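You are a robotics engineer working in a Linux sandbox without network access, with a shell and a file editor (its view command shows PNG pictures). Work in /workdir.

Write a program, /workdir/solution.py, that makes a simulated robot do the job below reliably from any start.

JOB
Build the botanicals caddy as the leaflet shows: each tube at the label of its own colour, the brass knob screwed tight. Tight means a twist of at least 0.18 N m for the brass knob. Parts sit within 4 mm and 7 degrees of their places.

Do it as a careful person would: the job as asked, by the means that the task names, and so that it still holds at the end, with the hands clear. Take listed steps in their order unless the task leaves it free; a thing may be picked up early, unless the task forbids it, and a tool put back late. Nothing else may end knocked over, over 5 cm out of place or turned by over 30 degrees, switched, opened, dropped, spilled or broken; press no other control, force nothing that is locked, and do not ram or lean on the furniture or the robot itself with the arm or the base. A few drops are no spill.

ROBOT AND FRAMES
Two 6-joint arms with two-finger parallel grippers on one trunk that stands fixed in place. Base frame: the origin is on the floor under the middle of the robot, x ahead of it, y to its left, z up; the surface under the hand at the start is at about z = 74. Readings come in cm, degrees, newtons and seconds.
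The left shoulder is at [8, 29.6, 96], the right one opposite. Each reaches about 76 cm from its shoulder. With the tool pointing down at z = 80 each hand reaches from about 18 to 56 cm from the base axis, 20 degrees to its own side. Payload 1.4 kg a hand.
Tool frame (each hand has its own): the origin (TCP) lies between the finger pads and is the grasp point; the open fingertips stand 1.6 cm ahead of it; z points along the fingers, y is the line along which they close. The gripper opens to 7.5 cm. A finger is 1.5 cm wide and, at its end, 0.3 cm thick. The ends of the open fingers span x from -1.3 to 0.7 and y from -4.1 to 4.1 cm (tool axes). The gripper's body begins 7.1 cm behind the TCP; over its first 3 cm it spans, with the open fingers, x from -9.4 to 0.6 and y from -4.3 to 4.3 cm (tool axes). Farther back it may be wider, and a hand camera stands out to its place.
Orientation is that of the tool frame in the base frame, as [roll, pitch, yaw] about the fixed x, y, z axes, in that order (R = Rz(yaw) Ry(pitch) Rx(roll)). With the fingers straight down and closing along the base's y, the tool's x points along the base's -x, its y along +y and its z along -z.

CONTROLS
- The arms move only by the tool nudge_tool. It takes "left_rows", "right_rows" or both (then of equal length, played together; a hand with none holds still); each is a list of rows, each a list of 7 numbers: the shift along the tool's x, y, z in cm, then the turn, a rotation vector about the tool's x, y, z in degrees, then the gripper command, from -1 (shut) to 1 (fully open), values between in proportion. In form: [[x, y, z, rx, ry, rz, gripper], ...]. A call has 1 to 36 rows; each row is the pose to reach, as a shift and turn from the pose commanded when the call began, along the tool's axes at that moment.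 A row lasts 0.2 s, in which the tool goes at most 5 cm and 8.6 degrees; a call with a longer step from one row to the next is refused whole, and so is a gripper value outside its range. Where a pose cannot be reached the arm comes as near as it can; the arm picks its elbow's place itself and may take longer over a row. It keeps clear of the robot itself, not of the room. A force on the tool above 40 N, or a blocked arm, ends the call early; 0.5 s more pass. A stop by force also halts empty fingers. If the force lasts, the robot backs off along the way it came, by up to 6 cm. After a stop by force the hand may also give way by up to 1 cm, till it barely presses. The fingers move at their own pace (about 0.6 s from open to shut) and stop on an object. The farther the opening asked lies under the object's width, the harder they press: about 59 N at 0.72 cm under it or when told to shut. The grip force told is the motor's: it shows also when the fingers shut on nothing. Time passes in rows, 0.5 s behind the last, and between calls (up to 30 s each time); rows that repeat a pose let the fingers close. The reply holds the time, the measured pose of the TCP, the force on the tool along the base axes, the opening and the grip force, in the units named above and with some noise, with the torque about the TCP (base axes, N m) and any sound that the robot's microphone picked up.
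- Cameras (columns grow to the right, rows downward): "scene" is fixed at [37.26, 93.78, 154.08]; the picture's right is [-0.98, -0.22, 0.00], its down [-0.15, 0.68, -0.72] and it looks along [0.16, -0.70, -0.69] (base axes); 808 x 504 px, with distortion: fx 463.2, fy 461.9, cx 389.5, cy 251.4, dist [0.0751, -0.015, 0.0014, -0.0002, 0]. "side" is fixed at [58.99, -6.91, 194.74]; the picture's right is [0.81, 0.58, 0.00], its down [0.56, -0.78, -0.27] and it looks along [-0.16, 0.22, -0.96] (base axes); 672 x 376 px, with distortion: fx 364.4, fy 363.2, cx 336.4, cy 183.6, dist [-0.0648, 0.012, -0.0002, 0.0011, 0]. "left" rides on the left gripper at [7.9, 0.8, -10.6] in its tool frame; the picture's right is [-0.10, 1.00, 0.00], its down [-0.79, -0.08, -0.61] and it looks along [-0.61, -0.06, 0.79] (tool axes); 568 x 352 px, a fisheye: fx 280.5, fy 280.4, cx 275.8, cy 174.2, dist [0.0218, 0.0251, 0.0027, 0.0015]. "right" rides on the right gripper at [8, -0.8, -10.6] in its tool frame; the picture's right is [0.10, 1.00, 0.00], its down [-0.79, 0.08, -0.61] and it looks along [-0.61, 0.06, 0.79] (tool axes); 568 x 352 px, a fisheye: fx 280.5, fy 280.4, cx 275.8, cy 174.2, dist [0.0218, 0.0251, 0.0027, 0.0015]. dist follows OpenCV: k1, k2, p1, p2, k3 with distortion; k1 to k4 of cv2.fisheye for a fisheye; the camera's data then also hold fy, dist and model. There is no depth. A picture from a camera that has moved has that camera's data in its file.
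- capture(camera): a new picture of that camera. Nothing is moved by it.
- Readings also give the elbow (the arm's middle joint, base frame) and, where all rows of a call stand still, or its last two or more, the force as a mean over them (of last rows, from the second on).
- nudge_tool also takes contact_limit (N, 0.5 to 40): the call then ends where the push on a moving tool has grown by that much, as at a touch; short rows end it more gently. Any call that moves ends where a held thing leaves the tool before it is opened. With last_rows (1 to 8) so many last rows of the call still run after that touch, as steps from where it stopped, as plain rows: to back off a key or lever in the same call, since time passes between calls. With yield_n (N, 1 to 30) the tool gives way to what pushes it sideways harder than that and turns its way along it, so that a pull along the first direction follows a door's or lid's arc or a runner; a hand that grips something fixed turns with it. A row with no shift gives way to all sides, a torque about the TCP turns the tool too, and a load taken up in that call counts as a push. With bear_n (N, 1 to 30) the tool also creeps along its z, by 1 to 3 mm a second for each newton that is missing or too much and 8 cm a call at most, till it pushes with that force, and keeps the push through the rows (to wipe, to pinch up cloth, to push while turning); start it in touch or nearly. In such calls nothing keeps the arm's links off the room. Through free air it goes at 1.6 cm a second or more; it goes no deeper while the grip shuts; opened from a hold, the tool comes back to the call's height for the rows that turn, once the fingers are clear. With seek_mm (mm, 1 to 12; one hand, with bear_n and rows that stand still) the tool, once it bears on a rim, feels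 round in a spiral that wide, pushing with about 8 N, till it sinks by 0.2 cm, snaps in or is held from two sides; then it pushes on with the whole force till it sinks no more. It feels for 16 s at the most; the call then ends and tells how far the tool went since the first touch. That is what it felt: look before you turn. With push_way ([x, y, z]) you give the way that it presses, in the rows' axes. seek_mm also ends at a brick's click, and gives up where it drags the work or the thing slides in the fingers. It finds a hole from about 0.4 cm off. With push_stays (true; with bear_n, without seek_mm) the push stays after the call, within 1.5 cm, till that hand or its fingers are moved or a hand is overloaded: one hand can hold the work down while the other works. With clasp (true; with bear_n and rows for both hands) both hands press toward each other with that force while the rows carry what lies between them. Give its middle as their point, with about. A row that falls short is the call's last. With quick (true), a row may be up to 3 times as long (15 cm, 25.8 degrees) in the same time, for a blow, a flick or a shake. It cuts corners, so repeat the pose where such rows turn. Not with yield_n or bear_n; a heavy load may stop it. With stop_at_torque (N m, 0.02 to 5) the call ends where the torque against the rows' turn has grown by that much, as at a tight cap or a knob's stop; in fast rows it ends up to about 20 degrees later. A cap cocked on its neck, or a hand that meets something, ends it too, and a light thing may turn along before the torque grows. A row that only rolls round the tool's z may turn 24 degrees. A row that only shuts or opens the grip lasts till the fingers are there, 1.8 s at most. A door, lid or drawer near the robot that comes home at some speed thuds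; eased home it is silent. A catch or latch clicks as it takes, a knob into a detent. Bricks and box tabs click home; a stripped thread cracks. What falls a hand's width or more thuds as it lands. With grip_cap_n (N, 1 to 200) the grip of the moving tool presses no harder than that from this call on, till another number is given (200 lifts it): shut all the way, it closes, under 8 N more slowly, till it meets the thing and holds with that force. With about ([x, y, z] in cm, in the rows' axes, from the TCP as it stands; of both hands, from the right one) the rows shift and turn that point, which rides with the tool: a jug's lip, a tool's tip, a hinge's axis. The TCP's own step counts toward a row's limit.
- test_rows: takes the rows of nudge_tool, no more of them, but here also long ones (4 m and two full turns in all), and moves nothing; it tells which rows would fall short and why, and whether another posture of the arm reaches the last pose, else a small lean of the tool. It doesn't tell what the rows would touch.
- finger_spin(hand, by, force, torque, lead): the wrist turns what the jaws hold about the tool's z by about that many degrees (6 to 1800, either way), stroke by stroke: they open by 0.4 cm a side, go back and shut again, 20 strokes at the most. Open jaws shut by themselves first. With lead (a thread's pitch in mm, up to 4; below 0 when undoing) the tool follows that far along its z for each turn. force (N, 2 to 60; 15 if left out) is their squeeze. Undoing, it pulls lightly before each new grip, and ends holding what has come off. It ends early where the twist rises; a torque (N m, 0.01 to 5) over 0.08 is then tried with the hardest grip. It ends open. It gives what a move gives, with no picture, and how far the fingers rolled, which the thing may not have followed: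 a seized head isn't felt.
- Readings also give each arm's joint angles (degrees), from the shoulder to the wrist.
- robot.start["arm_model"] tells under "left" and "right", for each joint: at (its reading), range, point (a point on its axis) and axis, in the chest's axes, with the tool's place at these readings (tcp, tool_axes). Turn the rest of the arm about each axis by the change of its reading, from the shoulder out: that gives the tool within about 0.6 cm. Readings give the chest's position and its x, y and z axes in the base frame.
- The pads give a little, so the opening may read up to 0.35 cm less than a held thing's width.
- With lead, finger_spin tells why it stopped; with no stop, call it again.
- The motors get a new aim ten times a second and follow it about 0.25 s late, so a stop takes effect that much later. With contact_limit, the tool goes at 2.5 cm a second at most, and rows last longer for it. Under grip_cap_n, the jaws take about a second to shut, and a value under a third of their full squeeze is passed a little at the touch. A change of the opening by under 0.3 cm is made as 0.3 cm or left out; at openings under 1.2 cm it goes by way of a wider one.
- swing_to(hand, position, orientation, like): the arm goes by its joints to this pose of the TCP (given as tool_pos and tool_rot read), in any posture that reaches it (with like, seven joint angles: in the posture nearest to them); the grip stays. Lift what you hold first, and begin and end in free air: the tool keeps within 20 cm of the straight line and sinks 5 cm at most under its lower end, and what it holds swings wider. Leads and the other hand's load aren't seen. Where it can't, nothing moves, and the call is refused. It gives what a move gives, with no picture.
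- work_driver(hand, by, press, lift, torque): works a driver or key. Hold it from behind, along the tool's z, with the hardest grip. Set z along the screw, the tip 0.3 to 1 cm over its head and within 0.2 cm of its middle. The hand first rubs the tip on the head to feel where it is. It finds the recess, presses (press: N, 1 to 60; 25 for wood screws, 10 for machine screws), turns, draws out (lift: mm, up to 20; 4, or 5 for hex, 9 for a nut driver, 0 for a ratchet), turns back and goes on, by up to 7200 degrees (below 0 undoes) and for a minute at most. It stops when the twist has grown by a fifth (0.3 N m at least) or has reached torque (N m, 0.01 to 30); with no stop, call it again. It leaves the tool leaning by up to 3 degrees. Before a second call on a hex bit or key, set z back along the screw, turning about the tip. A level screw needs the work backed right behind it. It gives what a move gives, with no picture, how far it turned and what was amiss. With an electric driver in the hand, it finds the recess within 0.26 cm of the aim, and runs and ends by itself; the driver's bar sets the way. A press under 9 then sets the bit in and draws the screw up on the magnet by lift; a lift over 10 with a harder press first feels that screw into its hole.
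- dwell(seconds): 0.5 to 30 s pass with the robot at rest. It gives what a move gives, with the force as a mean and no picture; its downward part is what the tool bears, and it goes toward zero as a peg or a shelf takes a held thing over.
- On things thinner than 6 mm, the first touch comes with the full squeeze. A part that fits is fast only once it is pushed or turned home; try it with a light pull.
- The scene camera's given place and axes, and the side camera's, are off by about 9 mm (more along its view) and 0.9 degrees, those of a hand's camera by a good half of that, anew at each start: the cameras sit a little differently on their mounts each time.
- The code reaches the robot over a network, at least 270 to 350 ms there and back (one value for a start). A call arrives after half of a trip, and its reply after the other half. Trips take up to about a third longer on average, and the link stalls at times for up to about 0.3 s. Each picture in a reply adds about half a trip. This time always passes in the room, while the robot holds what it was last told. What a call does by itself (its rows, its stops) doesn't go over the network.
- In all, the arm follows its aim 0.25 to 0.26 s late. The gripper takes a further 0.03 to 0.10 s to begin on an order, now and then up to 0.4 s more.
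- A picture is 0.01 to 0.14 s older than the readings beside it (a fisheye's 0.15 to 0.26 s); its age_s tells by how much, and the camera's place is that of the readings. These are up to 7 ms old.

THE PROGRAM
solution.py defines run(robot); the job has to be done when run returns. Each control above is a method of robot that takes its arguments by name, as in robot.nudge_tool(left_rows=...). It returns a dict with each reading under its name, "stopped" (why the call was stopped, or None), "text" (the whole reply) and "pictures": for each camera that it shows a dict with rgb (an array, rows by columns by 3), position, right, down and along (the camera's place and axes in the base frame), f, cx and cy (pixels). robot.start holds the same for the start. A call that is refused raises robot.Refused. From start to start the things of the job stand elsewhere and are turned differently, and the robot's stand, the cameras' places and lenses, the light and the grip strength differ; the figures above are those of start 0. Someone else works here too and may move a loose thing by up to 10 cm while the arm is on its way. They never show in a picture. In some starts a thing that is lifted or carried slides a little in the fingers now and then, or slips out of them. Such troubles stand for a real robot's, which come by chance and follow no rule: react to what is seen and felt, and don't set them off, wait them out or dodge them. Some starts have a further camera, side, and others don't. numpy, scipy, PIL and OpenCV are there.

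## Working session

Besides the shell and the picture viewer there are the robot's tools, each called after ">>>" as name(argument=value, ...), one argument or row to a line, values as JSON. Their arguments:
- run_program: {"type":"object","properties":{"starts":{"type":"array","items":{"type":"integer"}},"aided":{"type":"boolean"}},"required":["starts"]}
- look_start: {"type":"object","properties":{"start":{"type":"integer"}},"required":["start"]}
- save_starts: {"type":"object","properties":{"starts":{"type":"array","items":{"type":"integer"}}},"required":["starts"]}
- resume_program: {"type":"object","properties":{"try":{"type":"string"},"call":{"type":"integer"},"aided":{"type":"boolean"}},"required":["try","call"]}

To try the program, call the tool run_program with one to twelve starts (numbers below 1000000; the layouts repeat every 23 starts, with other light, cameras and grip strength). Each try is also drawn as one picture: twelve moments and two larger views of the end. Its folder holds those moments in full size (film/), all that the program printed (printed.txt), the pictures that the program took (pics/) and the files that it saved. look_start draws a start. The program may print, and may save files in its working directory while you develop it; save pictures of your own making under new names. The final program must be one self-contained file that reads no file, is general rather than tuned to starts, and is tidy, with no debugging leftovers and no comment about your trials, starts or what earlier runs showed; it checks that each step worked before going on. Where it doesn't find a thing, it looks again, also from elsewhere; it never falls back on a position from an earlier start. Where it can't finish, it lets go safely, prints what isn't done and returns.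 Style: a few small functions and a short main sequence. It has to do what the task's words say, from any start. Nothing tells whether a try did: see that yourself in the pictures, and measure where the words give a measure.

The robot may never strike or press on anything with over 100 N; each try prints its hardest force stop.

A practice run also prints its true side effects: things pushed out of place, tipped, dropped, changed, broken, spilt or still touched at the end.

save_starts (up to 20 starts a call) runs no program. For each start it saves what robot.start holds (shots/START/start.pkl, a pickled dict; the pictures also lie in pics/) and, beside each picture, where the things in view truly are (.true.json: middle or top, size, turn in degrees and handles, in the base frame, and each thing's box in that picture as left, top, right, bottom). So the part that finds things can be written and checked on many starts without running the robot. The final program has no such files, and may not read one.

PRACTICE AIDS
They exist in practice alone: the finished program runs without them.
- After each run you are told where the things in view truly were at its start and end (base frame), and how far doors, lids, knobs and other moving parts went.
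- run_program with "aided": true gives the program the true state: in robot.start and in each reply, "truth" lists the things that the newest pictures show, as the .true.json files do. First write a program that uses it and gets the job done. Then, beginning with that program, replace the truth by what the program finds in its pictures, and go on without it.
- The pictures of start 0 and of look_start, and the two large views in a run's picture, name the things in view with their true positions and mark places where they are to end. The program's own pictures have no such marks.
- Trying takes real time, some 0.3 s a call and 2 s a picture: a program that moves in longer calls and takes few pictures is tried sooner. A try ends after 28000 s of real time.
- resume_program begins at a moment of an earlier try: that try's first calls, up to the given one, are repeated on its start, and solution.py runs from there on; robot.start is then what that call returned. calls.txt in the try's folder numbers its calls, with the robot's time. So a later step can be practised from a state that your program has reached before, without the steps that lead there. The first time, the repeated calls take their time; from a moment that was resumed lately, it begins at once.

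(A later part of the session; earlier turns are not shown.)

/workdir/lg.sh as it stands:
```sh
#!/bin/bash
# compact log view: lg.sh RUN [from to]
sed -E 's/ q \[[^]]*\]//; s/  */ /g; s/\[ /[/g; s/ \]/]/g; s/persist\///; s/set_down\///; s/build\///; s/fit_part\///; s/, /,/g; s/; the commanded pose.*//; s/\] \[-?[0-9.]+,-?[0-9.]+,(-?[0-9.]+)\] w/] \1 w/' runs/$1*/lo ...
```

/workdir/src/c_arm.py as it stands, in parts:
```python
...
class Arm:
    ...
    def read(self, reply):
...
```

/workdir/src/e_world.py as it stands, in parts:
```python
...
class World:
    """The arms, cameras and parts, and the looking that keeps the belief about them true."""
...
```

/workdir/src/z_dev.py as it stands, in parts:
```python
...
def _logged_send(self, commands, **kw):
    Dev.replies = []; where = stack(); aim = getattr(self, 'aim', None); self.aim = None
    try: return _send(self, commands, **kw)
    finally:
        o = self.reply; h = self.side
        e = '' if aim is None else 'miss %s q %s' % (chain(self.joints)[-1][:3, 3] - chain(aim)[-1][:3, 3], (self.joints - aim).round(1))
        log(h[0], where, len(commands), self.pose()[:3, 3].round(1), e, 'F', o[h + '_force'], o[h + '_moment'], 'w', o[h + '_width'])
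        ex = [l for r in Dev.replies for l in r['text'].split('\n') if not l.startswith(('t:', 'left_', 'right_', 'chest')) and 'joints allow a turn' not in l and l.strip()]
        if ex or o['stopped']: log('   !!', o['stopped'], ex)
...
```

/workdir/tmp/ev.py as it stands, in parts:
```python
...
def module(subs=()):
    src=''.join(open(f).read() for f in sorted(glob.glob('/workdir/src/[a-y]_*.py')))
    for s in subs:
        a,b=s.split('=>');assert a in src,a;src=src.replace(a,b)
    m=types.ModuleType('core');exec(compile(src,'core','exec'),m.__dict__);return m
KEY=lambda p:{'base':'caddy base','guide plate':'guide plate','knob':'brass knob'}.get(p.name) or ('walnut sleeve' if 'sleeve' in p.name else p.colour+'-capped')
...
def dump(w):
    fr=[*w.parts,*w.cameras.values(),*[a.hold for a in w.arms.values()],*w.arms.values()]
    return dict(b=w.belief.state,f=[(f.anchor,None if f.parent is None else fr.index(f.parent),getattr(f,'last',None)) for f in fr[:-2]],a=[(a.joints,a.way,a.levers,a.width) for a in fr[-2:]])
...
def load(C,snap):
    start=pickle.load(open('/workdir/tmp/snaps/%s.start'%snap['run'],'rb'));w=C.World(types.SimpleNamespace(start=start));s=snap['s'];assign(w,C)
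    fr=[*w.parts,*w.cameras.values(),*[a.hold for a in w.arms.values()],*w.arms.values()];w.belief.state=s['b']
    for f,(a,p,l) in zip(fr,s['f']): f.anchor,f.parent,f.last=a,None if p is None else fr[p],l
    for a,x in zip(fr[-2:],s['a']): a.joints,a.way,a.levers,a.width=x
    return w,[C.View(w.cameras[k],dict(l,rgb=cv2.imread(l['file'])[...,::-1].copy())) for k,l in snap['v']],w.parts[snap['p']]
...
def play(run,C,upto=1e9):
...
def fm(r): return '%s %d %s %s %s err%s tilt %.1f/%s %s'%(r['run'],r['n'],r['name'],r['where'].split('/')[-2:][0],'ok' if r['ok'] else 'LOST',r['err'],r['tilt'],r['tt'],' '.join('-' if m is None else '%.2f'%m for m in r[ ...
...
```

```bash
cd /workdir; python3 - <<'E'
p='src/z_dev.py'; s=open(p).read()
if 'stops so far' not in s:
    s=s.replace("and 'joints allow a turn' not in l and l.strip()]","and 'joints allow a turn' not in l and 'stops so far' not in l and l.strip()]")
    open(p,'w').write(s)
E
./build.sh; cat tmp/ed.py tmp/ev.py tmp/t11.py tmp/c2.py tmp/mksnap.py; ls runs snaps tmp/snaps 2>/dev/null | head -60
```

```text
1375 solution.py
def sub(f,a,b,n=1):
    import glob
    f=glob.glob(f'/workdir/src/{f}_*.py')[0];s=open(f).read(); assert a in s,(f,a); open(f,'w').write(s.replace(a,b,n))
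def cut(f,a,b,new):
    import glob
    f=glob.glob(f'/workdir/src/{f}_*.py')[0];s=open(f).read();i=s.index(a);j=s.index(b,i+1) if b else len(s);open(f,'w').write(s[:i]+new+s[j:])
"""ev.py [-v] 'a=>b' ... : replays op logs through the current code with textual substitutions"""
import glob,sys,pickle,time,types,os
import numpy as np,cv2
from numpy.linalg import norm,inv
from multiprocessing import Pool
cv2.setNumThreads(1);np.set_printoptions(suppress=True,precision=2,linewidth=190)
def module(subs=()):
    src=''.join(open(f).read() for f in sorted(glob.glob('/workdir/src/[a-y]_*.py')))
    for s in subs:
        a,b=s.split('=>');assert a in src,a;src=src.replace(a,b)
    m=types.ModuleType('core');exec(compile(src,'core','exec'),m.__dict__);return m
KEY=lambda p:{'base':'caddy base','guide plate':'guide plate','knob':'brass knob'}.get(p.name) or ('walnut sleeve' if 'sleeve' in p.name else p.colour+'-capped')
def mid(p): return (p.pose()@(0,0,{'knob':3.55}.get(p.name,p.shape.drums[-1][2])/2,1))[:3]
def tru(p,T):
    L=[t for t in T if KEY(p) in t['name']];return min(L,key=lambda t:norm(mid(p)-t['centre'])) if L else None
def err(w,p,T):
    t,b=tru(p,T),tru(w.base,T)
    if t is None or b is None: return np.full(3,np.nan)
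    return mid(p)-t['centre']-(0 if p is w.base else mid(w.base)-b['centre'])
def dump(w):
    fr=[*w.parts,*w.cameras.values(),*[a.hold for a in w.arms.values()],*w.arms.values()]
    return dict(b=w.belief.state,f=[(f.anchor,None if f.parent is None else fr.index(f.parent),getattr(f,'last',None)) for f in fr[:-2]],a=[(a.joints,a.way,a.levers,a.width) for a in fr[-2:]])
def assign(w,C):
    if w.plate.seat is None:
        for p,h in zip((w.sleeves[0],w.plate,w.sleeves[1],w.knob),(*C.STACK[:3],C.THREAD_START)): p.assign(C.shift(z=h),(w.base,C.ROD_TOP))
        for t,q in zip(w.tubes,C.WELLS): t.assign(C.shift(q.real,q.imag,C.WELL_FLOOR),(w.plate,C.STACK[1]+.6),(w.base,C.BASE_TOP))
def load(C,snap):
    start=pickle.load(open('/workdir/tmp/snaps/%s.start'%snap['run'],'rb'));w=C.World(types.SimpleNamespace(start=start));s=snap['s'];assign(w,C)
    fr=[*w.parts,*w.cameras.values(),*[a.hold for a in w.arms.values()],*w.arms.values()];w.belief.state=s['b']
    for f,(a,p,l) in zip(fr,s['f']): f.anchor,f.parent,f.last=a,None if p is None else fr[p],l
    for a,x in zip(fr[-2:],s['a']): a.joints,a.way,a.levers,a.width=x
    return w,[C.View(w.cameras[k],dict(l,rgb=cv2.imread(l['file'])[...,::-1].copy())) for k,l in snap['v']],w.parts[snap['p']]
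SNAPS=[]
def play(run,C,upto=1e9):
    start,ops=pickle.load(open(f'/workdir/runs/{run}/ops.pkl','rb'));w=C.World(types.SimpleNamespace(start=start));C.Arm.grip=lambda s,o:None
    files=iter(sorted((f for f in glob.glob(f'/workdir/runs/{run}/pics/*.png') if not os.path.basename(f).startswith('000')),key=lambda f:int(os.path.basename(f).split('_')[0])))
    for o in ops:
        if o[0]=='capture':
            for k,l in o[1]: l['file']=next(files);assert k in l['file']
    ms=[];fit=w.fit;assign(w,C);pickle.dump(start,open('/workdir/tmp/snaps/%s.start'%run,'wb'))
    def fit2(*a,**k): m=fit(*a,**k);ms.append(m[0]);return m
    w.fit=fit2
    for side,arm in w.arms.items(): w.fit(C.View(w.cameras[side],start['pictures'][side]),[C.Fingers(w.belief,np.eye(4),parent=arm)])
    for i,(op,*a) in enumerate(ops):
        if op=='read': w.arms[a[0]].read(a[1])
        elif op=='grab' and w.parts[a[1]].located(): w.arms[a[0]].take(w.parts[a[1]])
        elif op=='seat':
            p=w.parts[a[0]];arm=[x for x in w.arms.values() if x.load is p]
            if arm: arm[0].move=lambda *a,**k:None;C.let_go(w,arm[0],a[1])
            else: p.put(a[1],(0.03,0.03,0.3,0.3,0.3,0),w.base)
        elif op=='put':
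            w.parts[a[0]].lose() if a[1] is None else w.parts[a[0]].put(a[1],a[2],w.base if a[3] else None)
            for x in w.arms.values():
                if x.load is w.parts[a[0]]: x.load=None
        elif op=='capture':
            if a[2]>upto: return
            V=[C.View(w.cameras[k],dict(l,rgb=cv2.imread(l['file'])[...,::-1].copy())) for k,l in a[0]];T,n=a[1:];lens=a[0]
        elif op=='find':
            SNAPS.append(dict(run=run,n=n,s=dump(w),v=lens,p=a[0],T=T));w.find(V,w.parts[a[0]])
        elif op=='track' and w.parts[a[0]] in w.known() and w.base.anchor is not None:
            p=w.parts[a[0]];ms.clear()
            if p is w.plate and p.parent is w.base and 'enter' in a[1]: continue
            ok=w.track(V,p);t=tru(p,T)
            yield w,V,p,dict(run=run[-3:].strip('t'),n=n,name=p.name,kind=p.name.split()[-1],where=a[1],ok=ok,m=list(ms),err=err(w,p,T),tilt=np.degrees(np.arccos(min(p.pose()[2,2],1))),tt=t['tilt'] if t else np.nan,held=p.parent not in(None,w.base),T=T)
def one(x): return [dict(r,T=None) for *_,r in play(x[0],module(x[1]))]
def fm(r): return '%s %d %s %s %s err%s tilt %.1f/%s %s'%(r['run'],r['n'],r['name'],r['where'].split('/')[-2:][0],'ok' if r['ok'] else 'LOST',r['err'],r['tilt'],r['tt'],' '.join('-' if m is None else '%.2f'%m for m in r['m']))
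def report(R,v):
    for title,sel in (('held',lambda r:r['held'] and 'enter' in r['where']),('seated',lambda r:not r['held'] and 'set_down' in r['where'] and 'enter' not in r['where'])):
        s=title
        for k in ('sleeve','plate','tube','knob'):
            L=[r for r in R if sel(r) and r['kind']==k and norm(r['err'])<3];E=np.array([r['err'] for r in L]).reshape(-1,3);h=norm(E[:,:2],axis=1)
            if L: s+=' | %s xy %.2f/%.2f z %+.2f~%.2f t %.1f'%(k[:2],np.sqrt((h**2).mean()),h.max(),E[:,2].mean(),E[:,2].std(),np.sqrt(np.mean([(r['tilt']-r['tt'])**2 for r in L])))
            if v: [print('   ',fm(r)) for r in L if norm(r['err'][:2])>.22 or abs(r['err'][2])>.3]
        print(s)
    L=[r for r in R if not r['ok'] and 'tighten' not in r['where']];print('lost',len(L),' '.join('%s:%d:%s'%(r['run'],r['n'],r['name'][:3]) for r in L))
if __name__=='__main__':
    runs=os.environ.get('RUNS','010*');runs=[os.path.basename(os.path.dirname(f)) for g in runs.split() for f in sorted(glob.glob(f'/workdir/runs/{g}/ops.pkl'))]
    subs=[a for a in sys.argv[1:] if '=>' in a]
    with Pool(2) as P: R=sum(P.map(one,[(r,subs) for r in runs],1),[])
    pickle.dump(R,open('last.pkl','wb'));report(R,'-v' in sys.argv)
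"""base find on saved starts and first surveys: match shares per view for variants"""
from ev import *
from lay import truth
def job(a):
    n,subs=a;C=module(subs);start=pickle.load(open(f'/workdir/shots/{n}/start.pkl','rb'));out=[]
    b=next(t for t in truth(n) if 'caddy base' in t['name']);rng=np.random.default_rng(n)
    for k in range(3):
        w=C.World(types.SimpleNamespace(start=start));v=C.View(w.cameras['scene'],start['pictures']['scene'])
        w.base.put(C.shift(*(b['centre'][:2]+rng.normal(size=2)),74)@C.turn(2,rng.uniform(0,360)),np.array((2,2,.05,.05,.05,18)))
        out.append((w.fit(v,[w.base])[0],w.belief.mean[w.cameras['scene'].slot][2]))
    return out
if __name__=='__main__':
  R=[]
  with Pool(2) as P:
    for sub in ['']+sys.argv[1:]: R.append(P.map(job,[(n,sub.split('&&') if sub else []) for n in range(40)]))
  R=np.array(R);top=R[...,0].max((0,2))
  for r in R: print('mean %.3f'%r[...,0].mean(),'bad',(r[...,0]<top[:,None]-.08).sum(),'of',r[...,0].size,'z rms %.2f'%r[...,1].std(),np.sort((100*(top[:,None]-r[...,0])).ravel().astype(int))[::-1][:24])
from ev import *
from ov import crop
from mont import mont
subs=[a for a in sys.argv[1:] if '=>' in a]
def job(a):
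    r,n,name=a.split(':');C=module(subs);S=pickle.load(open('snaps/%s.pkl'%r.replace('s','_start'),'rb'))
    for s in S:
        if s['n']!=int(n): continue
        w,V,p=load(C,s)
        if name not in p.name: continue
        w.find(V,p)
        if not p.located():
            t=next(t for t in s['T'] if KEY(p) in t['name']);p.put(C.shift(*t['centre']-p.middle))
        V=sorted(V,key=lambda v:norm(v.camera.pose()[:3,3]-mid(p)))[:2]
        return [crop(C,w,v,p,a,280,False) for v in V]
with Pool(2) as P: mont(sum(P.map(job,[a for a in sys.argv[1:] if '=>' not in a],1),[]),4,'a.png')
from ev import *
import ev
def job(run):
    ev.SNAPS.clear()
    for _ in play(run,module()): pass
    pickle.dump(ev.SNAPS,open('snaps/%s.pkl'%run,'wb'));return len(ev.SNAPS)
runs=[os.path.basename(os.path.dirname(f)) for f in sorted(glob.glob(f'/workdir/runs/{sys.argv[1]}/ops.pkl'))]
with Pool(2) as P: print(P.map(job,runs,1))
runs:
003_start1
004_start1
005_start1
005_start2
005_start3
005_start4
006_start2
007_start2
007_start4
008_start2
008_start4
008_start9
009_start9
010_start49
010_start56
010_start57
010_start60
010_start62
010_start68
011_start70
011_start76
011_start82
012_start101
012_start102
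012_start103
012_start106
012_start108
012_start109
012_start114
012_start95
013_start114
014_start101
014_start102
014_start109
014_start114
015_start101
016_start102
016_start109
016_start114
017_start102
018_start102
019_start118
019_start120
019_start137

tmp/snaps:
019_start118.pkl
019_start118.start
019_start120.pkl
019_start120.start
019_start137.pkl
019_start137.start
```

>>> run_program(
  starts=[120,142],
  aided=true,
)

```text
start 120: the program ran to its end; ended at 1393 s after 616 calls; force stops 0; side effects: none; picture: runs/020_start120/film.png
truly, at the start (base frame, cm): marble caddy base middle [48.1, 5.5, 81.1], turned -87.0 degrees; walnut sleeve middle [38.7, 22.6, 76.1], turned 145.0 degrees; walnut sleeve middle [35.2, 41.0, 76.1], turned -39.0 degrees; bamboo guide plate middle [59.8, 38.7, 75.2], turned -89.0 degrees; blue-capped pea flower tube middle [34.6, -24.9, 79.8], turned -142.0 degrees; red-capped hibiscus tube middle [60.2, -21.2, 79.8], turned -122.0 degrees; yellow-capped chamomile tube middle [37.1, -19.9, 79.8], turned -124.0 degrees; purple-capped lavender tube middle [61.8, -15.8, 79.8], turned -104.0 degrees; green-capped mint tube middle [39.7, -14.9, 79.8], turned -106.0 degrees; pink-capped rose tube middle [32.0, -29.9, 79.8], turned -97.0 degrees; orange-capped calendula tube middle [58.7, -26.6, 79.8], turned -77.0 degrees; brass knob middle [64.5, 17.7, 75.8], turned 152.0 degrees; bamboo tube holder middle [35.9, -22.4, 75.3], turned -117.0 degrees; bamboo tube holder middle [60.2, -21.2, 75.3], turned -106.0 degrees
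truly, at the end (base frame, cm): marble caddy base middle [48.1, 5.4, 81.1], turned -87.0 degrees; walnut sleeve middle [48.1, 5.5, 84.7], turned -98.0 degrees; bamboo guide plate middle [48.1, 5.5, 81.4], turned -139.0 degrees; blue-capped pea flower tube middle [42.2, 5.2, 80.1], turned -105.0 degrees; red-capped hibiscus tube middle [44.7, 0.9, 80.1], turned -104.0 degrees; yellow-capped chamomile tube middle [49.7, -0.2, 80.1], turned -112.0 degrees; purple-capped lavender tube middle [53.6, 3.1, 80.1], turned -42.0 degrees; green-capped mint tube middle [53.3, 8.3, 80.1], turned -103.0 degrees; pink-capped rose tube middle [49.1, 11.2, 80.1], turned -34.0 degrees; orange-capped calendula tube middle [44.4, 9.9, 80.1], turned -43.0 degrees; brass knob middle [48.1, 5.5, 88.6], turned 136.0 degrees; bamboo tube holder middle [35.8, -22.4, 75.3], turned -117.0 degrees; bamboo tube holder middle [59.8, -21.4, 75.3], turned -108.0 degrees
Looking again: the orange tube is not in the fingers.
Looking again: the orange tube is nowhere to be seen.
Looking again: the knob is not where it should be.
The caddy is built and its knob is tight.

start 142: the program ran to its end; ended at 1177 s after 568 calls; force stops 0; side effects: none; picture: runs/020_start142/film.png
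truly, at the start (base frame, cm): marble caddy base middle [49.2, -1.2, 81.1], turned -88.0 degrees; walnut sleeve middle [54.7, 17.3, 76.1], turned -64.0 degrees; walnut sleeve middle [35.6, 38.3, 76.1], turned 80.0 degrees; bamboo guide plate middle [34.3, 22.2, 75.2], turned -66.0 degrees; blue-capped pea flower tube middle [40.8, -31.4, 79.8], turned -116.0 degrees; red-capped hibiscus tube middle [52.3, -27.6, 79.8], turned -114.0 degrees; yellow-capped chamomile tube middle [40.9, -25.8, 79.8], turned -98.0 degrees; purple-capped lavender tube middle [53.1, -22.1, 79.8], turned -96.0 degrees; green-capped mint tube middle [41.0, -20.2, 79.8], turned -80.0 degrees; pink-capped rose tube middle [40.7, -37.0, 79.8], turned -71.0 degrees; orange-capped calendula tube middle [51.5, -33.1, 79.8], turned -69.0 degrees; brass knob middle [43.8, 42.4, 75.8], turned 107.0 degrees; bamboo tube holder middle [40.9, -28.6, 75.3], turned -91.0 degrees; bamboo tube holder middle [52.3, -27.6, 75.3], turned -98.0 degrees
truly, at the end (base frame, cm): marble caddy base middle [49.2, -1.2, 81.1], turned -88.0 degrees; walnut sleeve middle [49.3, -1.2, 78.1], turned -81.0 degrees; walnut sleeve middle [49.3, -1.1, 84.7], turned 34.0 degrees; bamboo guide plate middle [49.2, -1.2, 81.4], turned -89.0 degrees; blue-capped pea flower tube middle [43.6, -1.3, 80.1], turned -80.0 degrees; red-capped hibiscus tube middle [45.8, -5.7, 80.1], turned -87.0 degrees; yellow-capped chamomile tube middle [50.7, -6.7, 80.2], turned -70.0 degrees; purple-capped lavender tube middle [54.6, -3.5, 80.1], turned -44.0 degrees; green-capped mint tube middle [54.3, 1.5, 80.1], turned -61.0 degrees; pink-capped rose tube middle [50.5, 4.6, 80.1], turned -1.0 degrees; orange-capped calendula tube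 middle [45.6, 3.3, 80.1], turned -24.0 degrees; brass knob middle [49.2, -1.2, 88.6], turned 44.0 degrees; bamboo tube holder middle [40.8, -28.7, 75.3], turned -91.0 degrees; bamboo tube holder middle [52.2, -27.6, 75.3], turned -98.0 degrees
The caddy is built and its knob is tight.
```

```bash
cd /workdir; grep -n TROUBLE runs/020_start120/log.txt; ./lg.sh 020_start120 | grep -B12 -A40 'orange tube is not in the fingers' | head -90
```

```text
217: 265  514.0 TROUBLE the orange tube is not in the fingers
231: 279  555.0 TROUBLE the orange tube is nowhere to be seen
356: 438  908.0 TROUBLE the knob is not where it should be
 251 488.6 r fill_wells/lower/move 3 [52. 3.6 85.] miss [0.1 0.13 0.1] F [4.9,4.0,-0.4] -0.05 w 2.48
 252 489.7 r fill_wells/let_go/grip 1 [52. 3.6 85.] F [2.4,0.9,-0.9] -0.05 w 3.6
 253 492.0 r fill_wells/let_go/move 7 [52. 3.6 87.7] miss [0.07 0.02 -0.19] F [-2.9,-1.7,-1.6] -0.04 w 3.6
 256 493.4 track base ok 63 62 63 62 64 63 at [46.79 6.09 81.14] tilt 0.0 | err [-1.31 0.59 0.04] tt 0 yawerr -0.0
 256 493.4 track purple tube ok 0 53 0 57 55 0 at [52.18 3.79 80.18] tilt 0.9 | err [-0.12 0.1 0.04] tt 0
 256 493.4 PLAN right orange tube cost 0.1 tilt 35
 257 501.5 r fill_wells/fetch/pick_up/travel 22 [56.2 -26.2 91.] miss [0.32 -0.19 0.31] F [0.7,-0.1,0.6] 0.02 w 4.79
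 259 502.9 track orange tube ok 66 68 at [57.7 -26.21 79.79] tilt 0.1 | err [0.4 -0.11 -0.05] tt 0
 260 506.1 r fill_wells/fetch/pick_up/move 8 [57.3 -26.2 86.2] miss [0.04 0.03 0.05] F [0.0,0.2,1.7] -0.01 w 4.79
 262 507.5 track orange tube ok 58 59 at [57.69 -26.21 79.8] tilt 0.1 | err [0.39 -0.11 -0.04] tt 0
 263 510.2 r fill_wells/fetch/pick_up/move 6 [57.2 -26.1 84.7] miss [-0.02 0.14 0.04] F [0.0,-0.2,1.1] -0.01 w 4.79
 264 511.5 r fill_wells/fetch/pick_up/take/grip 1 [57.2 -26.1 84.7] F [-0.5,-0.1,2.1] 0.0 w 2.48
 265 514.0 TROUBLE the orange tube is not in the fingers
 265 514.0 r fill_wells/fetch/pick_up/move 8 [57.1 -26.1 87.5] miss [-0.06 -0.04 -0.07] F [0.4,0.3,-2.0] -0.03 w 0.0
 265 514.0 !! stopped in row 8 (right hand): the held thing left the tool
 266 515.5 r fill_wells/recover/grip 1 [57.2 -26.1 87.4] F [-0.1,-0.3,0.0] 0.0 w 7.48
 267 520.8 l fill_wells/recover/survey/go_lookout/travel 22 [28.1 32. 97.6] miss [0.4 0.1 0.13] F [0.0,-0.4,-1.4] -0.03 w 7.48
 268 526.1 r fill_wells/recover/survey/go_lookout/travel 22 [27.8 -31.9 97.6] miss [0.02 0.17 0.17] F [1.8,0.1,2.1] -0.07 w 7.48
 273 527.5 track base ok 70 71 58 80 71 70 59 80 80 58 71 70 at [46.86 6.02 81.12] tilt 0.0 | err [-1.24 0.52 0.02] tt 0 yawerr 0.0
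 273 527.5 track blue tube ok 59 60 65 43 61 55 63 42 44 68 63 56 at [33.46 -24.6 79.86] tilt 0.1 | err [0.1 -0.22 0.04] tt 0
 273 527.5 track red tube ok 64 55 55 0 71 54 55 0 0 56 57 70 at [59.19 -20.79 79.82] tilt 0.0 | err [0.34 0. 0.] tt 0
 273 527.5 track yellow tube ok 52 59 69 53 54 57 69 53 52 71 62 51 at [35.98 -19.6 79.85] tilt 0.2 | err [0.13 -0.21 0.03] tt 0
 273 527.5 find orange tube at [57.43 -26.67 79.65] tilt 4.9 | err [0.27 -0.46 -0.17] tt 0
 273 527.5 track knob ok 70 68 0 42 73 57 0 41 46 0 77 67 at [63.22 18.38 75.74] tilt 0.1 | err [-0.04 0.19 -0.08] tt 0
 274 553.7 r fill_wells/recover/inspect/travel 21 [54.1 -27.2 86.1] miss [-0.03 -0.03 0.14] F [0.9,0.2,1.2] 0.04 w 7.48
 279 555.0 find orange tube unknown
 279 555.0 TROUBLE the orange tube is nowhere to be seen
 280 574.4 l fill_wells/recover/survey/go_lookout/travel 9 [27.6 32.1 97.3] miss [-0.08 0.09 -0.19] F [0.4,0.1,1.0] -0.01 w 7.48
 281 579.5 r fill_wells/recover/survey/go_lookout/travel 21 [28.5 -32.1 98.3] miss [0.7 -0.11 0.84] F [2.5,0.3,1.1] -0.05 w 7.48
 286 580.8 track base ok 72 71 60 79 72 71 59 79 80 59 71 71 at [46.86 5.97 81.12] tilt 0.0 | err [-1.24 0.47 0.02] tt 0 yawerr 0.1
 286 580.8 track blue tube ok 59 62 66 0 60 59 65 0 0 68 63 58 at [33.49 -24.6 79.86] tilt 0.1 | err [0.13 -0.17 0.04] tt 0
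 286 580.8 track red tube ok 65 60 59 0 71 59 59 0 0 59 60 70 at [59.18 -20.77 79.8] tilt 0.1 | err [0.32 0.06 -0.02] tt 0
 286 580.8 track yellow tube ok 52 61 70 54 55 58 69 54 54 70 62 52 at [36.01 -19.6 79.85] tilt 0.3 | err [0.14 -0.17 0.03] tt 0
 286 580.8 find orange tube at [57.52 -26.73 79.69] tilt 5.7 | err [0.35 -0.49 -0.13] tt 0
 286 580.8 track knob ok 70 71 0 46 73 62 0 46 50 0 75 69 at [63.19 18.38 75.76] tilt 0.1 | err [-0.08 0.22 -0.06] tt 0
 287 607.2 r fill_wells/recover/inspect/travel 21 [54.1 -28.8 85.2] miss [-0.5 0.08 -0.75] F [-0.8,-0.8,1.2] -0.04 w 7.48
 292 608.6 find orange tube at [57.19 -26.43 79.93] tilt 1.9 | err [0.03 -0.21 0.12] tt 0
 293 633.3 l fill_wells/fetch/go_watch/travel 22 [40.2 23.4 93.] miss [0.27 0.02 0.34] F [-2.7,0.0,-0.8] 0.06 w 7.48
 293 633.3 PLAN right orange tube cost 1.9 tilt 60
 294 638.7 r fill_wells/fetch/pick_up/travel 20 [54.6 -26.8 89.6] miss [-0.03 -0.12 -0.2] F [1.4,-0.1,1.1] 0.02 w 4.79
 296 640.1 track orange tube ok 59 58 at [57.17 -26.42 79.94] tilt 1.4 | err [0.01 -0.2 0.12] tt 0
 297 643.0 r fill_wells/fetch/pick_up/move 7 [56.4 -26.6 85.8] miss [-0.28 -0.17 -0.36] F [-2.0,-0.2,1.5] 0.0 w 4.79
 299 644.4 track orange tube ok 59 59 at [57.19 -26.38 79.92] tilt 1.2 | err [0.02 -0.16 0.11] tt 0
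 300 647.2 r fill_wells/fetch/pick_up/move 6 [56.7 -26.3 84.7] miss [0.04 0.05 0.12] F [-1.4,-0.8,2.0] 0.04 w 4.79
 301 648.5 r fill_wells/fetch/pick_up/take/grip 1 [56.8 -26.2 84.7] F [0.3,-0.9,1.9] -0.02 w 2.48
 302 651.1 r fill_wells/fetch/pick_up/move 9 [56.5 -26. 87.] miss [-0.31 0.17 -0.63] F [-0.6,0.0,-1.7] 0.04 w 2.48
 303 657.9 r fill_wells/travel 29 [42.7 9.8 99.7] miss [0.03 -0.15 -0.5] F [-2.9,-3.9,-1.6] 0.05 w 2.48
 306 659.2 track base ok 64 0 64 0 0 64 at [46.86 5.99 81.12] tilt 0.0 | err [-1.24 0.49 0.02] tt 0 yawerr 0.1
 306 659.2 track orange tube ok 61 54 64 52 62 0 at [43.07 10.22 95.07] tilt 0.7 | err [-0.09 0.03 -0.04] tt 0
 307 665.2 r fill_wells/enter/lower/move 16 [42.7 10. 92.] miss [0.08 0.08 0.06] F [0.5,-0.1,1.8] 0.01 w 2.48
 310 666.6 track base ok 61 65 61 65 64 61 at [46.85 6.02 81.12] tilt 0.0 | err [-1.25 0.52 0.02] tt 0 yawerr 0.1
 310 666.6 track orange tube ok 52 55 58 54 65 0 at [43.15 10.37 87.13] tilt 0.3 | err [-0.1 0.04 -0.09] tt 1
 311 670.6 r fill_wells/enter/lower/move 5 [42.6 9.9 91.3] miss [0.05 -0.06 -0.01] F [1.2,0.9,0.8] 0.0 w 2.48
```

View /workdir/runs/020_start120/film.png

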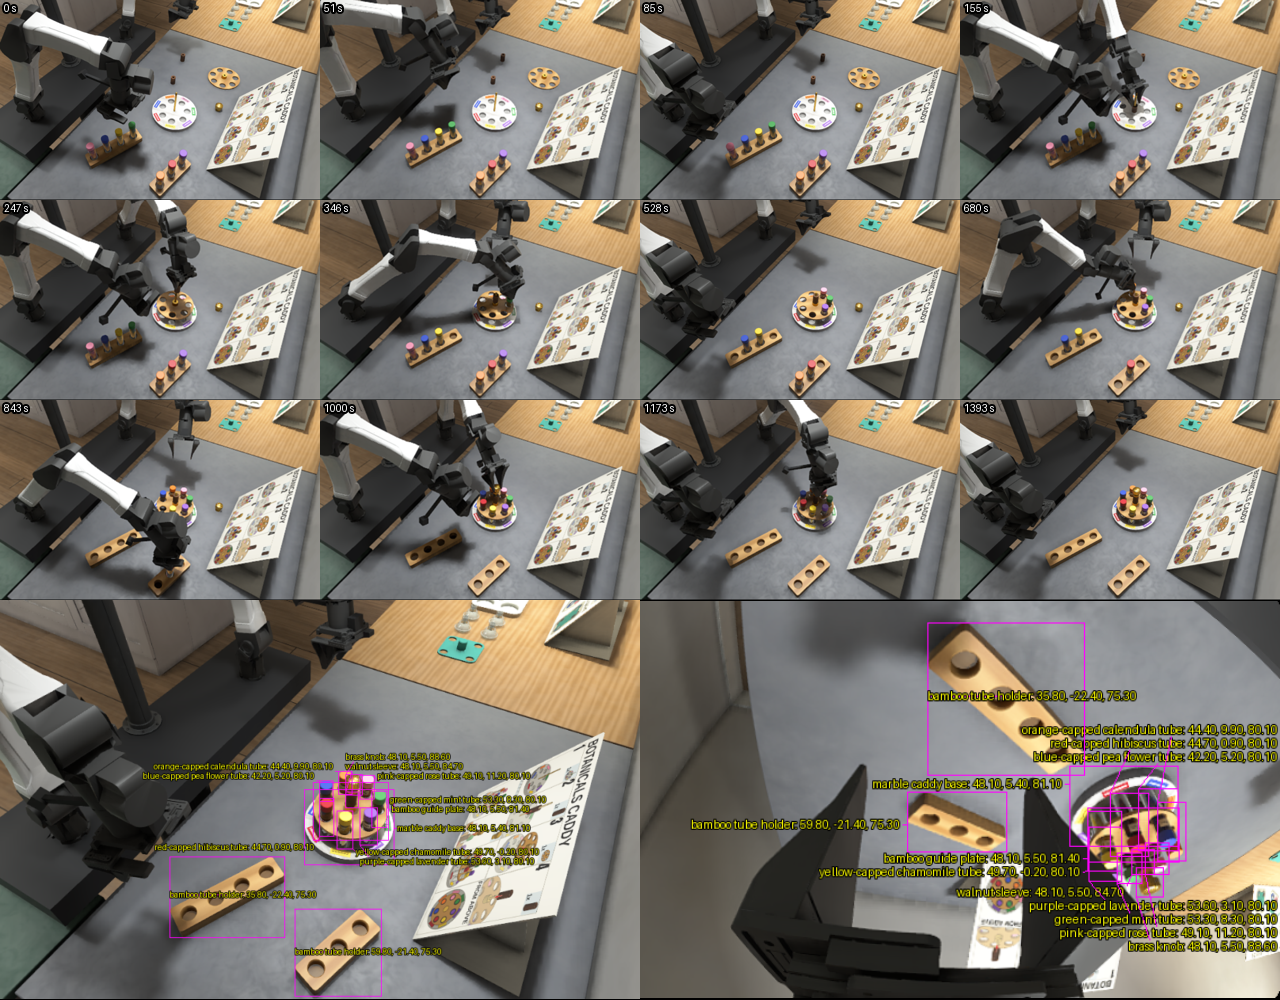

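```bash
cd /workdir; ./lg.sh 020_start120 430 500 | head -70
```

```text
 430 890.0 r fill_wells/let_go/grip 1 [43.4 1.2 84.8] F [-0.1,1.6,-0.6] 0.03 w 3.6
 431 892.3 r fill_wells/let_go/move 7 [43.2 1.2 87.4] miss [-0.11 -0.04 -0.35] F [-0.3,0.3,-2.3] 0.0 w 3.6
 434 893.6 track base ok 57 57 58 57 57 57 at [46.89 6.09 81.12] tilt 0.0 | err [-1.21 0.59 0.02] tt 0 yawerr 0.1
 434 893.6 track red tube ok 0 45 0 52 53 0 at [43.48 1.41 80.15] tilt 0.3 | err [-0.01 -0.08 0.03] tt 0
 435 900.4 r fasten/tighten/fetch/go_watch/travel 18 [40.2 -10.9 93.2] miss [0.19 0.13 0.29] F [2.6,1.8,-0.6] -0.04 w 7.51
 435 900.4 PLAN left knob cost 0.1 tilt 35
 436 906.6 l fasten/tighten/fetch/pick_up/travel 25 [61. 19. 82.8] miss [-0.13 0.27 0.1] F [-0.1,0.0,1.3] 0.0 w 5.41
 438 908.0 track knob LOST 0 0 at [63.19 18.39 75.76] tilt 0.1 | err [0.39 5.21 -0.06] tt 0
 438 908.0 TROUBLE the knob is not where it should be
 439 914.8 l fasten/recover/survey/go_lookout/travel 26 [27.9 31.9 97.6] miss [0.02 -0.09 0.05] F [2.0,-1.4,1.8] 0.03 w 5.41
 440 920.1 r fasten/recover/survey/go_lookout/travel 22 [27.6 -31.9 97.4] miss [-0.1 0.13 -0.11] F [0.3,1.0,-0.3] 0.04 w 7.51
 445 921.5 track base ok 65 66 55 62 66 66 55 62 62 54 66 66 at [46.87 6.01 81.12] tilt 0.1 | err [-1.23 0.51 0.02] tt 0 yawerr 0.1
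 445 921.5 track knob LOST 0 0 0 0 0 0 0 0 0 0 0 0 at [63.18 18.39 75.77] tilt 0.1 | err [0.41 5.29 -0.05] tt 0
 445 921.5 find knob at [62.69 13.31 75.62] tilt 2.5 | err [-0.09 0.21 -0.19] tt 0
 446 947.3 l fasten/recover/inspect/travel 27 [60.1 16.2 81.3] miss [-0.17 0.07 -0.26] F [-2.7,-0.1,0.6] -0.02 w 7.48
 451 948.7 find knob at [62.66 13.27 75.77] tilt 1.1 | err [-0.13 0.17 -0.04] tt 0
 452 969.9 r fasten/tighten/fetch/go_watch/travel 22 [40.2 -11.4 92.8] miss [0.22 -0.05 0.04] F [-2.4,-0.2,-1.0] -0.05 w 7.51
 452 969.9 PLAN left knob cost 2.5 tilt 55
 453 975.4 l fasten/tighten/fetch/pick_up/travel 22 [60.4 14.3 82.2] miss [0.12 0.01 0.1] F [0.7,1.0,2.8] -0.02 w 5.41
 455 976.8 track knob ok 54 56 at [62.64 13.24 75.76] tilt 1.3 | err [-0.15 0.15 -0.05] tt 0
 456 979.8 l fasten/tighten/fetch/pick_up/move 7 [62. 13.5 78.1] miss [-0.18 0.06 -0.09] F [-3.7,1.4,2.7] -0.06 w 5.41
 458 981.2 track knob ok 57 57 at [62.62 13.24 75.78] tilt 1.5 | err [-0.17 0.15 -0.04] tt 0
 459 984.0 l fasten/tighten/fetch/pick_up/move 6 [62.2 13.4 76.8] miss [0.08 -0.03 0.03] F [-3.6,1.1,0.2] -0.03 w 5.41
 460 985.8 l fasten/tighten/fetch/pick_up/take/grip 1 [62.4 13.3 76.9] F [-3.3,1.1,1.7] -0.01 w 3.09
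 461 988.5 l fasten/tighten/fetch/pick_up/move 9 [62. 13.4 78.7] miss [-0.42 0.15 -1.15] F [0.3,0.6,-3.0] 0.02 w 3.09
 462 993.4 l fasten/tighten/travel 20 [46.2 6.4 92.6] miss [-0.32 0.15 -0.26] F [3.2,-1.5,-0.8] -0.06 w 3.09
 465 994.8 track base ok 67 60 65 59 60 65 at [46.89 5.98 81.12] tilt 0.1 | err [-1.21 0.48 0.02] tt 0 yawerr 0.1
 465 994.8 track knob ok 61 33 66 0 36 60 at [46.35 6.29 91.35] tilt 1.5 | err [-0.04 0.01 0.13] tt 1
 466 998.7 l fasten/tighten/enter/lower/move 4 [46.3 6.3 91.2] miss [-0.24 0.1 -0.92] F [-0.3,-0.9,-0.1] -0.03 w 3.09
 469 1000.1 track base ok 62 59 62 59 59 64 at [46.89 5.98 81.11] tilt 0.1 | err [-1.21 0.48 0.01] tt 0 yawerr 0.2
 469 1000.1 track knob ok 54 33 59 0 35 54 at [46.6 6.11 90.16] tilt 1.1 | err [-0.09 0.03 0.15] tt 1
 470 1003.9 l fasten/tighten/enter/lower/move 4 [46.5 6.2 91.4] miss [-0.1 0.04 -0.13] F [0.5,0.9,0.0] -0.04 w 3.09
 471 1005.2 l fasten/tighten/enter/trim 2 [46.6 6.1 91.4] miss [-0. -0.02 -0.02] F [0.5,0.2,0.4] -0.04 w 3.09
 472 1008.3 l fasten/tighten/enter/lower/move 11 [46.6 6.2 90.4] miss [-0.03 0.02 0.74] F [-4.9,3.5,7.9] -0.02 w 3.09
 475 1009.6 track base ok 57 58 59 58 59 58 at [46.89 5.95 81.11] tilt 0.1 | err [-1.21 0.45 0.01] tt 0 yawerr 0.2
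 476 1013.1 l fasten/tighten/lower/move 3 [46.6 6.1 90.5] miss [-0.03 -0.06 0.15] F [-6.8,4.0,-1.5] -0.03 w 3.09
 477 1014.4 l fasten/tighten/let_go/grip 1 [46.8 6. 90.7] F [-2.1,1.1,0.2] -0.01 w 4.18
 478 1016.7 l fasten/tighten/let_go/move 7 [47.1 5.7 94.8] miss [0.3 -0.21 1.12] F [-1.0,0.1,-1.7] -0.03 w 4.18
 481 1018.1 track base ok 64 57 65 57 57 64 at [46.88 5.96 81.11] tilt 0.1 | err [-1.22 0.46 0.01] tt 0 yawerr 0.3
 481 1018.1 track knob ok 53 36 54 35 36 53 at [46.86 5.95 89.42] tilt 1.5 | err [-0.12 -0.02 0.1] tt 0
 482 1025.7 r fasten/tighten/go_lookout/travel 22 [27.7 -32.1 97.6] miss [-0.04 -0.13 0.11] F [-0.1,0.3,-1.6] 0.06 w 7.51
 483 1031.5 l fasten/tighten/travel 23 [46.8 5.6 93.9] miss [0.07 -0.12 0.28] F [-4.5,3.1,-2.6] -0.03 w 5.0
 485 1032.8 track base ok 57 59 at [46.9 6. 81.11] tilt 0.1 | err [-1.2 0.5 0.01] tt 0 yawerr 0.3
 486 1035.8 l fasten/tighten/stroke/move 6 [47.3 5.3 90.8] miss [0.73 -0.5 0.43] F [3.6,-2.5,1.8] 0.0 w 5.0
 487 1037.1 l fasten/tighten/stroke/trim 2 [46.7 5.8 90.7] miss [0.04 -0.02 -0.08] F [4.2,-1.9,1.5] -0.01 w 5.0
 488 1038.8 l fasten/tighten/stroke/grip 1 [46.6 5.9 90.6] F [2.7,-1.7,-0.2] 0.03 w 3.09
 489 1040.5 l fasten/tighten/stroke 4 [46.5 5.9 90.7] miss [0.03 0.01 0.23] F [6.2,-4.5,3.0] 0.1 w 3.09
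 490 1045.2 l fasten/tighten/stroke 19 [46.8 6.3 90.6] miss [-0.1 -0.05 0.09] F [-1.9,0.5,-0.7] 0.05 w 3.09
 491 1046.5 l fasten/tighten/stroke/grip 1 [46.9 6.4 90.6] F [-2.7,1.2,-1.3] 0.07 w 5.0
 492 1052.8 l fasten/tighten/stroke/move 27 [46.5 6.1 90.4] miss [-0.18 0.07 -0.12] F [-3.9,3.5,-1.6] -0.04 w 5.0
 493 1054.1 l fasten/tighten/stroke/trim 2 [47.1 5.6 90.6] miss [0.5 -0.28 0.22] F [-2.4,2.6,-1.2] -0.02 w 5.0
 494 1055.4 l fasten/tighten/stroke/trim 2 [46.4 6. 90.5] miss [-0.21 0.16 -0.06] F [-1.4,1.3,-0.7] 0.0 w 5.0
 495 1057.2 l fasten/tighten/stroke/grip 1 [46.4 5.8 90.5] F [-1.8,2.4,0.1] -0.03 w 3.09
 496 1058.9 l fasten/tighten/stroke 4 [46.4 5.8 90.5] miss [-0.04 0.04 0.14] F [3.9,-2.9,2.7] 0.07 w 3.09
 497 1063.7 l fasten/tighten/stroke 19 [46.8 6.4 90.4] miss [-0.05 0.11 -0.1] F [-7.9,3.2,-1.6] 0.08 w 3.09
 498 1065.0 l fasten/tighten/stroke/grip 1 [46.9 6.4 90.4] F [-1.7,-0.7,-0.3] 0.04 w 5.0
 499 1071.3 l fasten/tighten/stroke/move 27 [46.9 6. 90.5] miss [0.25 -0.03 0.07] F [-1.2,0.6,0.1] -0.07 w 5.0
 500 1072.6 l fasten/tighten/stroke/trim 2 [46.6 5.9 90.4] miss [-0.05 0.01 -0.05] F [-3.3,3.0,-1.0] 0.02 w 5.0
```

```bash
cd /workdir/tmp; cat ov.py mont.py sv.py c1.py t3.py | head -120; (OMP_NUM_THREADS=1 python3 mksnap.py '020*' > mk.log 2>&1 &)
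```

```text
"""ov.py run:call[:partname] ...  overlays after the last track at that call"""
from ev import *
from mont import mont
def crop(C,w,v,p,label,size=400,others=True):
    c=v.pixels(C.carry(p.pose(),[(0,0,min(p.shape.drums[-1][2]/2,4.5))]))[0];d=norm(v.camera.pose()[:3,3]-mid(p))
    S=float(np.clip(size/400*d*1.1*280/v.lens['f']/max(p.shape.drums[-1][2],2*p.shape.drums[0][0],7),.9,6))
    M=np.array([[-S,0,size/2+S*c.real],[0,-S,size/2+S*c.imag]])
    if not v.camera.parent: M=np.array([[S,0,size/2-S*c.real],[0,S,size/2-S*c.imag]])
    im=cv2.warpAffine(v.lens['rgb'][...,::-1],M,(size,size),flags=cv2.INTER_CUBIC)
    if 1:
        for u in v.pixels(w.outline(v,[q for q in w.known() if q is p or others and w.base in (q,q.parent)])[0][:,:3]):
            x,y=(M@(u.real,u.imag,1)).round().astype(int);cv2.rectangle(im,(x,y),(x,y+1),(0,255,0),-1)
    cv2.putText(im,label,(3,16),0,.5,(0,0,255),2);return im
def job(a):
    run,items,subs=a;C=module(subs);out={}
    for w,V,p,r in play(run,C,max(int(i[0]) for i in items)):
        for i in items:
            if r['n']==int(i[0]) and (len(i)<2 or i[1] in p.name):
                out[tuple(i)]=[crop(C,w,v,p,'%s %d %s %s'%(r['run'],r['n'],p.name[:6],[k for k,c in w.cameras.items() if c is v.camera][0])) for v in V]
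    return sum(out.values(),[])
if __name__=='__main__':
    J={};subs=[a for a in sys.argv[1:] if '=>' in a]
    for a in sys.argv[1:]:
        if '=>' not in a: r,*i=a.split(':');J.setdefault(r.replace('s','_start'),[]).append(i)
    with Pool(2) as P: mont(sum(P.map(job,[(r,i,subs) for r,i in J.items()],1),[]),4,'a.png')
import sys, cv2, numpy as np
def mont(ims, cols, out):
    h=max(i.shape[0] for i in ims); w=max(i.shape[1] for i in ims)
    rows=(len(ims)+cols-1)//cols
    M=np.zeros((rows*h,cols*w,3),np.uint8)
    for k,i in enumerate(ims):
        M[k//cols*h:k//cols*h+i.shape[0],k%cols*w:k%cols*w+i.shape[1]]=i
    cv2.imwrite(out,M)
if __name__=='__main__':
    out=sys.argv[1]; cols=int(sys.argv[2]); s=float(sys.argv[3])
    ims=[]
    for f in sys.argv[4:]:
        i=cv2.imread(f)
        if i is None: continue
        i=cv2.resize(i,None,fx=s,fy=s,interpolation=cv2.INTER_CUBIC if s>1 else cv2.INTER_AREA)
        cv2.putText(i,f[-32:],(3,14),0,0.45,(0,255,255),1)
        ims.append(i)
    mont(ims,cols,out)
"""sv.py run:call ... whole pictures at a find"""
from ev import *
from mont import mont
ims=[]
for a in sys.argv[1:]:
    r,n=a.split(':');S=pickle.load(open('snaps/%s.pkl'%r.replace('s','_start'),'rb'));s=next(s for s in S if s['n']==int(n))
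    ims+=[cv2.resize(cv2.imread(l['file']),(568,352)) for k,l in s['v']];c=len(s['v'])
mont(ims,2 if c==4 else 3,'a.png')
from ev import *
from ov import crop
from mont import mont
C=module();S=pickle.load(open('snaps/019_start120.pkl','rb'));ims=[]
for s in S[:12]:
    w,V,p=load(C,s);ms=[];fit=w.fit
    def fit2(*a): m=fit(*a);ms.append('%.0f'%(100*m[0]));return m
    w.fit=fit2;w.find(V,p)
    print(s['n'],p.name,' '.join(ms),err(w,p,s['T']) if p.located() else None,*[w.belief.mean[w.cameras[k].slot] for k in ('scene','side')],w.belief.mean[w.arms['left'].mount.slot][:2])
    if p is w.base or p is w.plate: ims+=[crop(C,w,v,p,'%d'%s['n'],300) for v in V]
mont(ims,4,'a.png')
from off import *
from multiprocessing import Pool
def one(a):
    n,cams=a
    r=Still(n);w=World(r);T=truth(n);V=w.capture(*cams);t0=time.time();s=''
    for v in V[-2:]: w.fit(v,[Fingers(w.belief,np.eye(4),parent=v.camera.parent)])
    for p in w.parts:
        w.find(V,p)
        if p.anchor is None: s+=' NO:'+p.name[:3];continue
        tp=true_pose(p,T,p.pose()[:3,3]);e=norm(tp[:2,3]-p.pose()[:2,3])
        if p is w.base and abs(to_step(inv(tp)@p.pose())[5])>5: s+=' YAW'
        if e>3: s+=' BAD:%s %s'%(p.name,p.pose()[:2,3].round())
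    return '%d%s;'%(n,s) if s else ''
with Pool(2) as P:
    for s in P.imap(one,[(n,('scene','left','right')) for n in range(40)]): print(s,end=' ',flush=True)
```

```bash
cd /workdir/tmp; cat mk.log; cat > ls_snaps.py <<'E'
from ev import *
C=module()
for f in sorted(glob.glob('snaps/*.pkl')):
    S=pickle.load(open(f,'rb'));out=[]
    for s in S:
        if s['n']<60: continue
        w=C.World(types.SimpleNamespace(start=pickle.load(open('snaps/%s.start'%s['run'],'rb'))));p=w.parts[s['p']]
        L=[t for t in s['T'] if KEY(p) in t['name']]
        out.append('%d:%s%s'%(s['n'],p.name[:4],[t['tilt'] for t in L]))
    print(f,' '.join(out))
print([t for t in S[-1]['T'] if 'knob' in t['name']])
E
OMP_NUM_THREADS=1 python3 ls_snaps.py
```

```text
multiprocessing.pool.RemoteTraceback: 
"""
Traceback (most recent call last):
  File "/workdir/tmp/mksnap.py", line 5, in job
    for _ in play(run,module()): pass
             ~~~~^^^^^^^^^^^^^^
  File "/workdir/tmp/ev.py", line 63, in play
    ok=w.track(V,p);t=tru(p,T)
  File "core", line 732, in track
  File "core", line 732, in <genexpr>
  File "/workdir/tmp/ev.py", line 41, in fit2
    def fit2(*a,**k): m=fit(*a,**k);ms.append(m[0]);return m
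                        ~~~^^^^^^^^
  File "core", line 696, in fit
  File "core", line 576, in search
numpy.linalg.LinAlgError: SVD did not converge
"""

The above exception was the direct cause of the following exception:

Traceback (most recent call last):
  File "/workdir/tmp/mksnap.py", line 8, in <module>
    with Pool(2) as P: print(P.map(job,runs,1))
                             ~~~~~^^^^^^^^^^^^
numpy.linalg.LinAlgError: SVD did not converge
snaps/019_start118.pkl 65:slee[0, 0] 116:guid[0] 305:oran[0] 311:oran[0] 326:oran[0] 501:knob[90] 507:knob[90] 524:knob[90] 541:knob[90] 558:knob[90] 576:knob[90] 593:knob[90] 606:knob[90] 612:knob[90] 619:knob[90] 625:knob[90] 632:knob[90] 638:knob[90]
snaps/019_start120.pkl 61:purp[0] 61:knob[0] 105:guid[0] 105:knob[0] 112:knob[0] 119:knob[0] 126:knob[0] 145:guid[23] 145:knob[0] 152:knob[0] 159:knob[0] 166:knob[0] 242:slee[0, 90] 248:slee[0, 90] 442:oran[90] 448:oran[90] 463:oran[90] 486:oran[90] 492:oran[90] 508:oran[90] 531:oran[90] 537:oran[90] 559:oran[90] 565:oran[90] 588:oran[90] 594:oran[90] 617:oran[90] 623:oran[90] 646:oran[90] 652:oran[90]
snaps/019_start137.pkl 227:pink[90] 233:pink[90] 262:pink[90] 283:pink[90] 302:pink[90] 308:pink[90] 627:gree[0] 638:purp[0] 1050:oran[90] 1056:oran[90]
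snaps/020_start142.pkl 
[{'name': 'brass knob', 'centre': [43.8, 42.4, 75.8], 'size': [3.2, 3.2, 3.6], 'yaw': 107.0, 'tilt': 0, 'foot_top_z': [74.0, 77.5]}]
```

```bash
cd /workdir/tmp; cat > d1.py <<'E'
from ev import *
import ev,traceback
np.seterr(invalid='raise',divide='raise',over='raise')
C=module();last=[]
try:
    for w,V,p,r in play('020_start120',C): last=last[-3:]+[fm(r)]
except Exception as e:
    print(traceback.format_exc()[-700:]);print('\n'.join(last))
    tb=e.__traceback__
    while tb.tb_next: tb=tb.tb_next
    for k,v in tb.tb_frame.f_locals.items():
        if isinstance(v,np.ndarray): print(k,v.shape,np.isfinite(v).all(),abs(v).max() if v.size else None)
pickle.dump(ev.SNAPS,open('snaps/020_start120.pkl','wb'))
E
OMP_NUM_THREADS=1 timeout 560 python3 d1.py
```

```text
v.py", line 41, in fit2
    def fit2(*a,**k): m=fit(*a,**k);ms.append(m[0]);return m
                        ~~~^^^^^^^^
  File "core", line 696, in fit
  File "core", line 576, in search
    u, s, vh = gufunc(a, signature=signature)
               ~~~~~~^^^^^^^^^^^^^^^^^^^^^^^^
    raise LinAlgError("SVD did not converge")
numpy.linalg.LinAlgError: SVD did not converge

120 378 base set_down ok err[-1.21  0.56  0.02] tilt 0.0/0 0.58 0.60 0.59 0.60 0.61 0.58
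120 378 blue tube set_down ok err[-0.08 -0.02  0.07] tilt 1.0/0 0.54 0.53 0.57 0.55 0.57 0.43
120 382 base enter ok err[-1.2   0.57  0.02] tilt 0.0/0 0.57 0.62 0.58 0.62 0.63 0.57
120 382 blue tube enter ok err[-0.05 -0.   -0.01] tilt 0.5/2 0.61 0.50 0.60 0.49 0.53 0.55
```

```bash
cd /workdir/tmp; sed -i "s/while tb.tb_next: tb=tb.tb_next/while tb.tb_frame.f_code.co_name!='search': tb=tb.tb_next/" d1.py; OMP_NUM_THREADS=1 timeout 560 python3 d1.py | tail -5
```

```text
120 382 blue tube enter ok err[-0.05 -0.   -0.01] tilt 0.5/2 0.61 0.50 0.60 0.49 0.53 0.55
pixels (214,) True 349.10594374788167
normals (214,) True 1.0000000000000002
motion (214, 149) True 0.9241922329434741
weights (214,) True 1.3326308428158458
```

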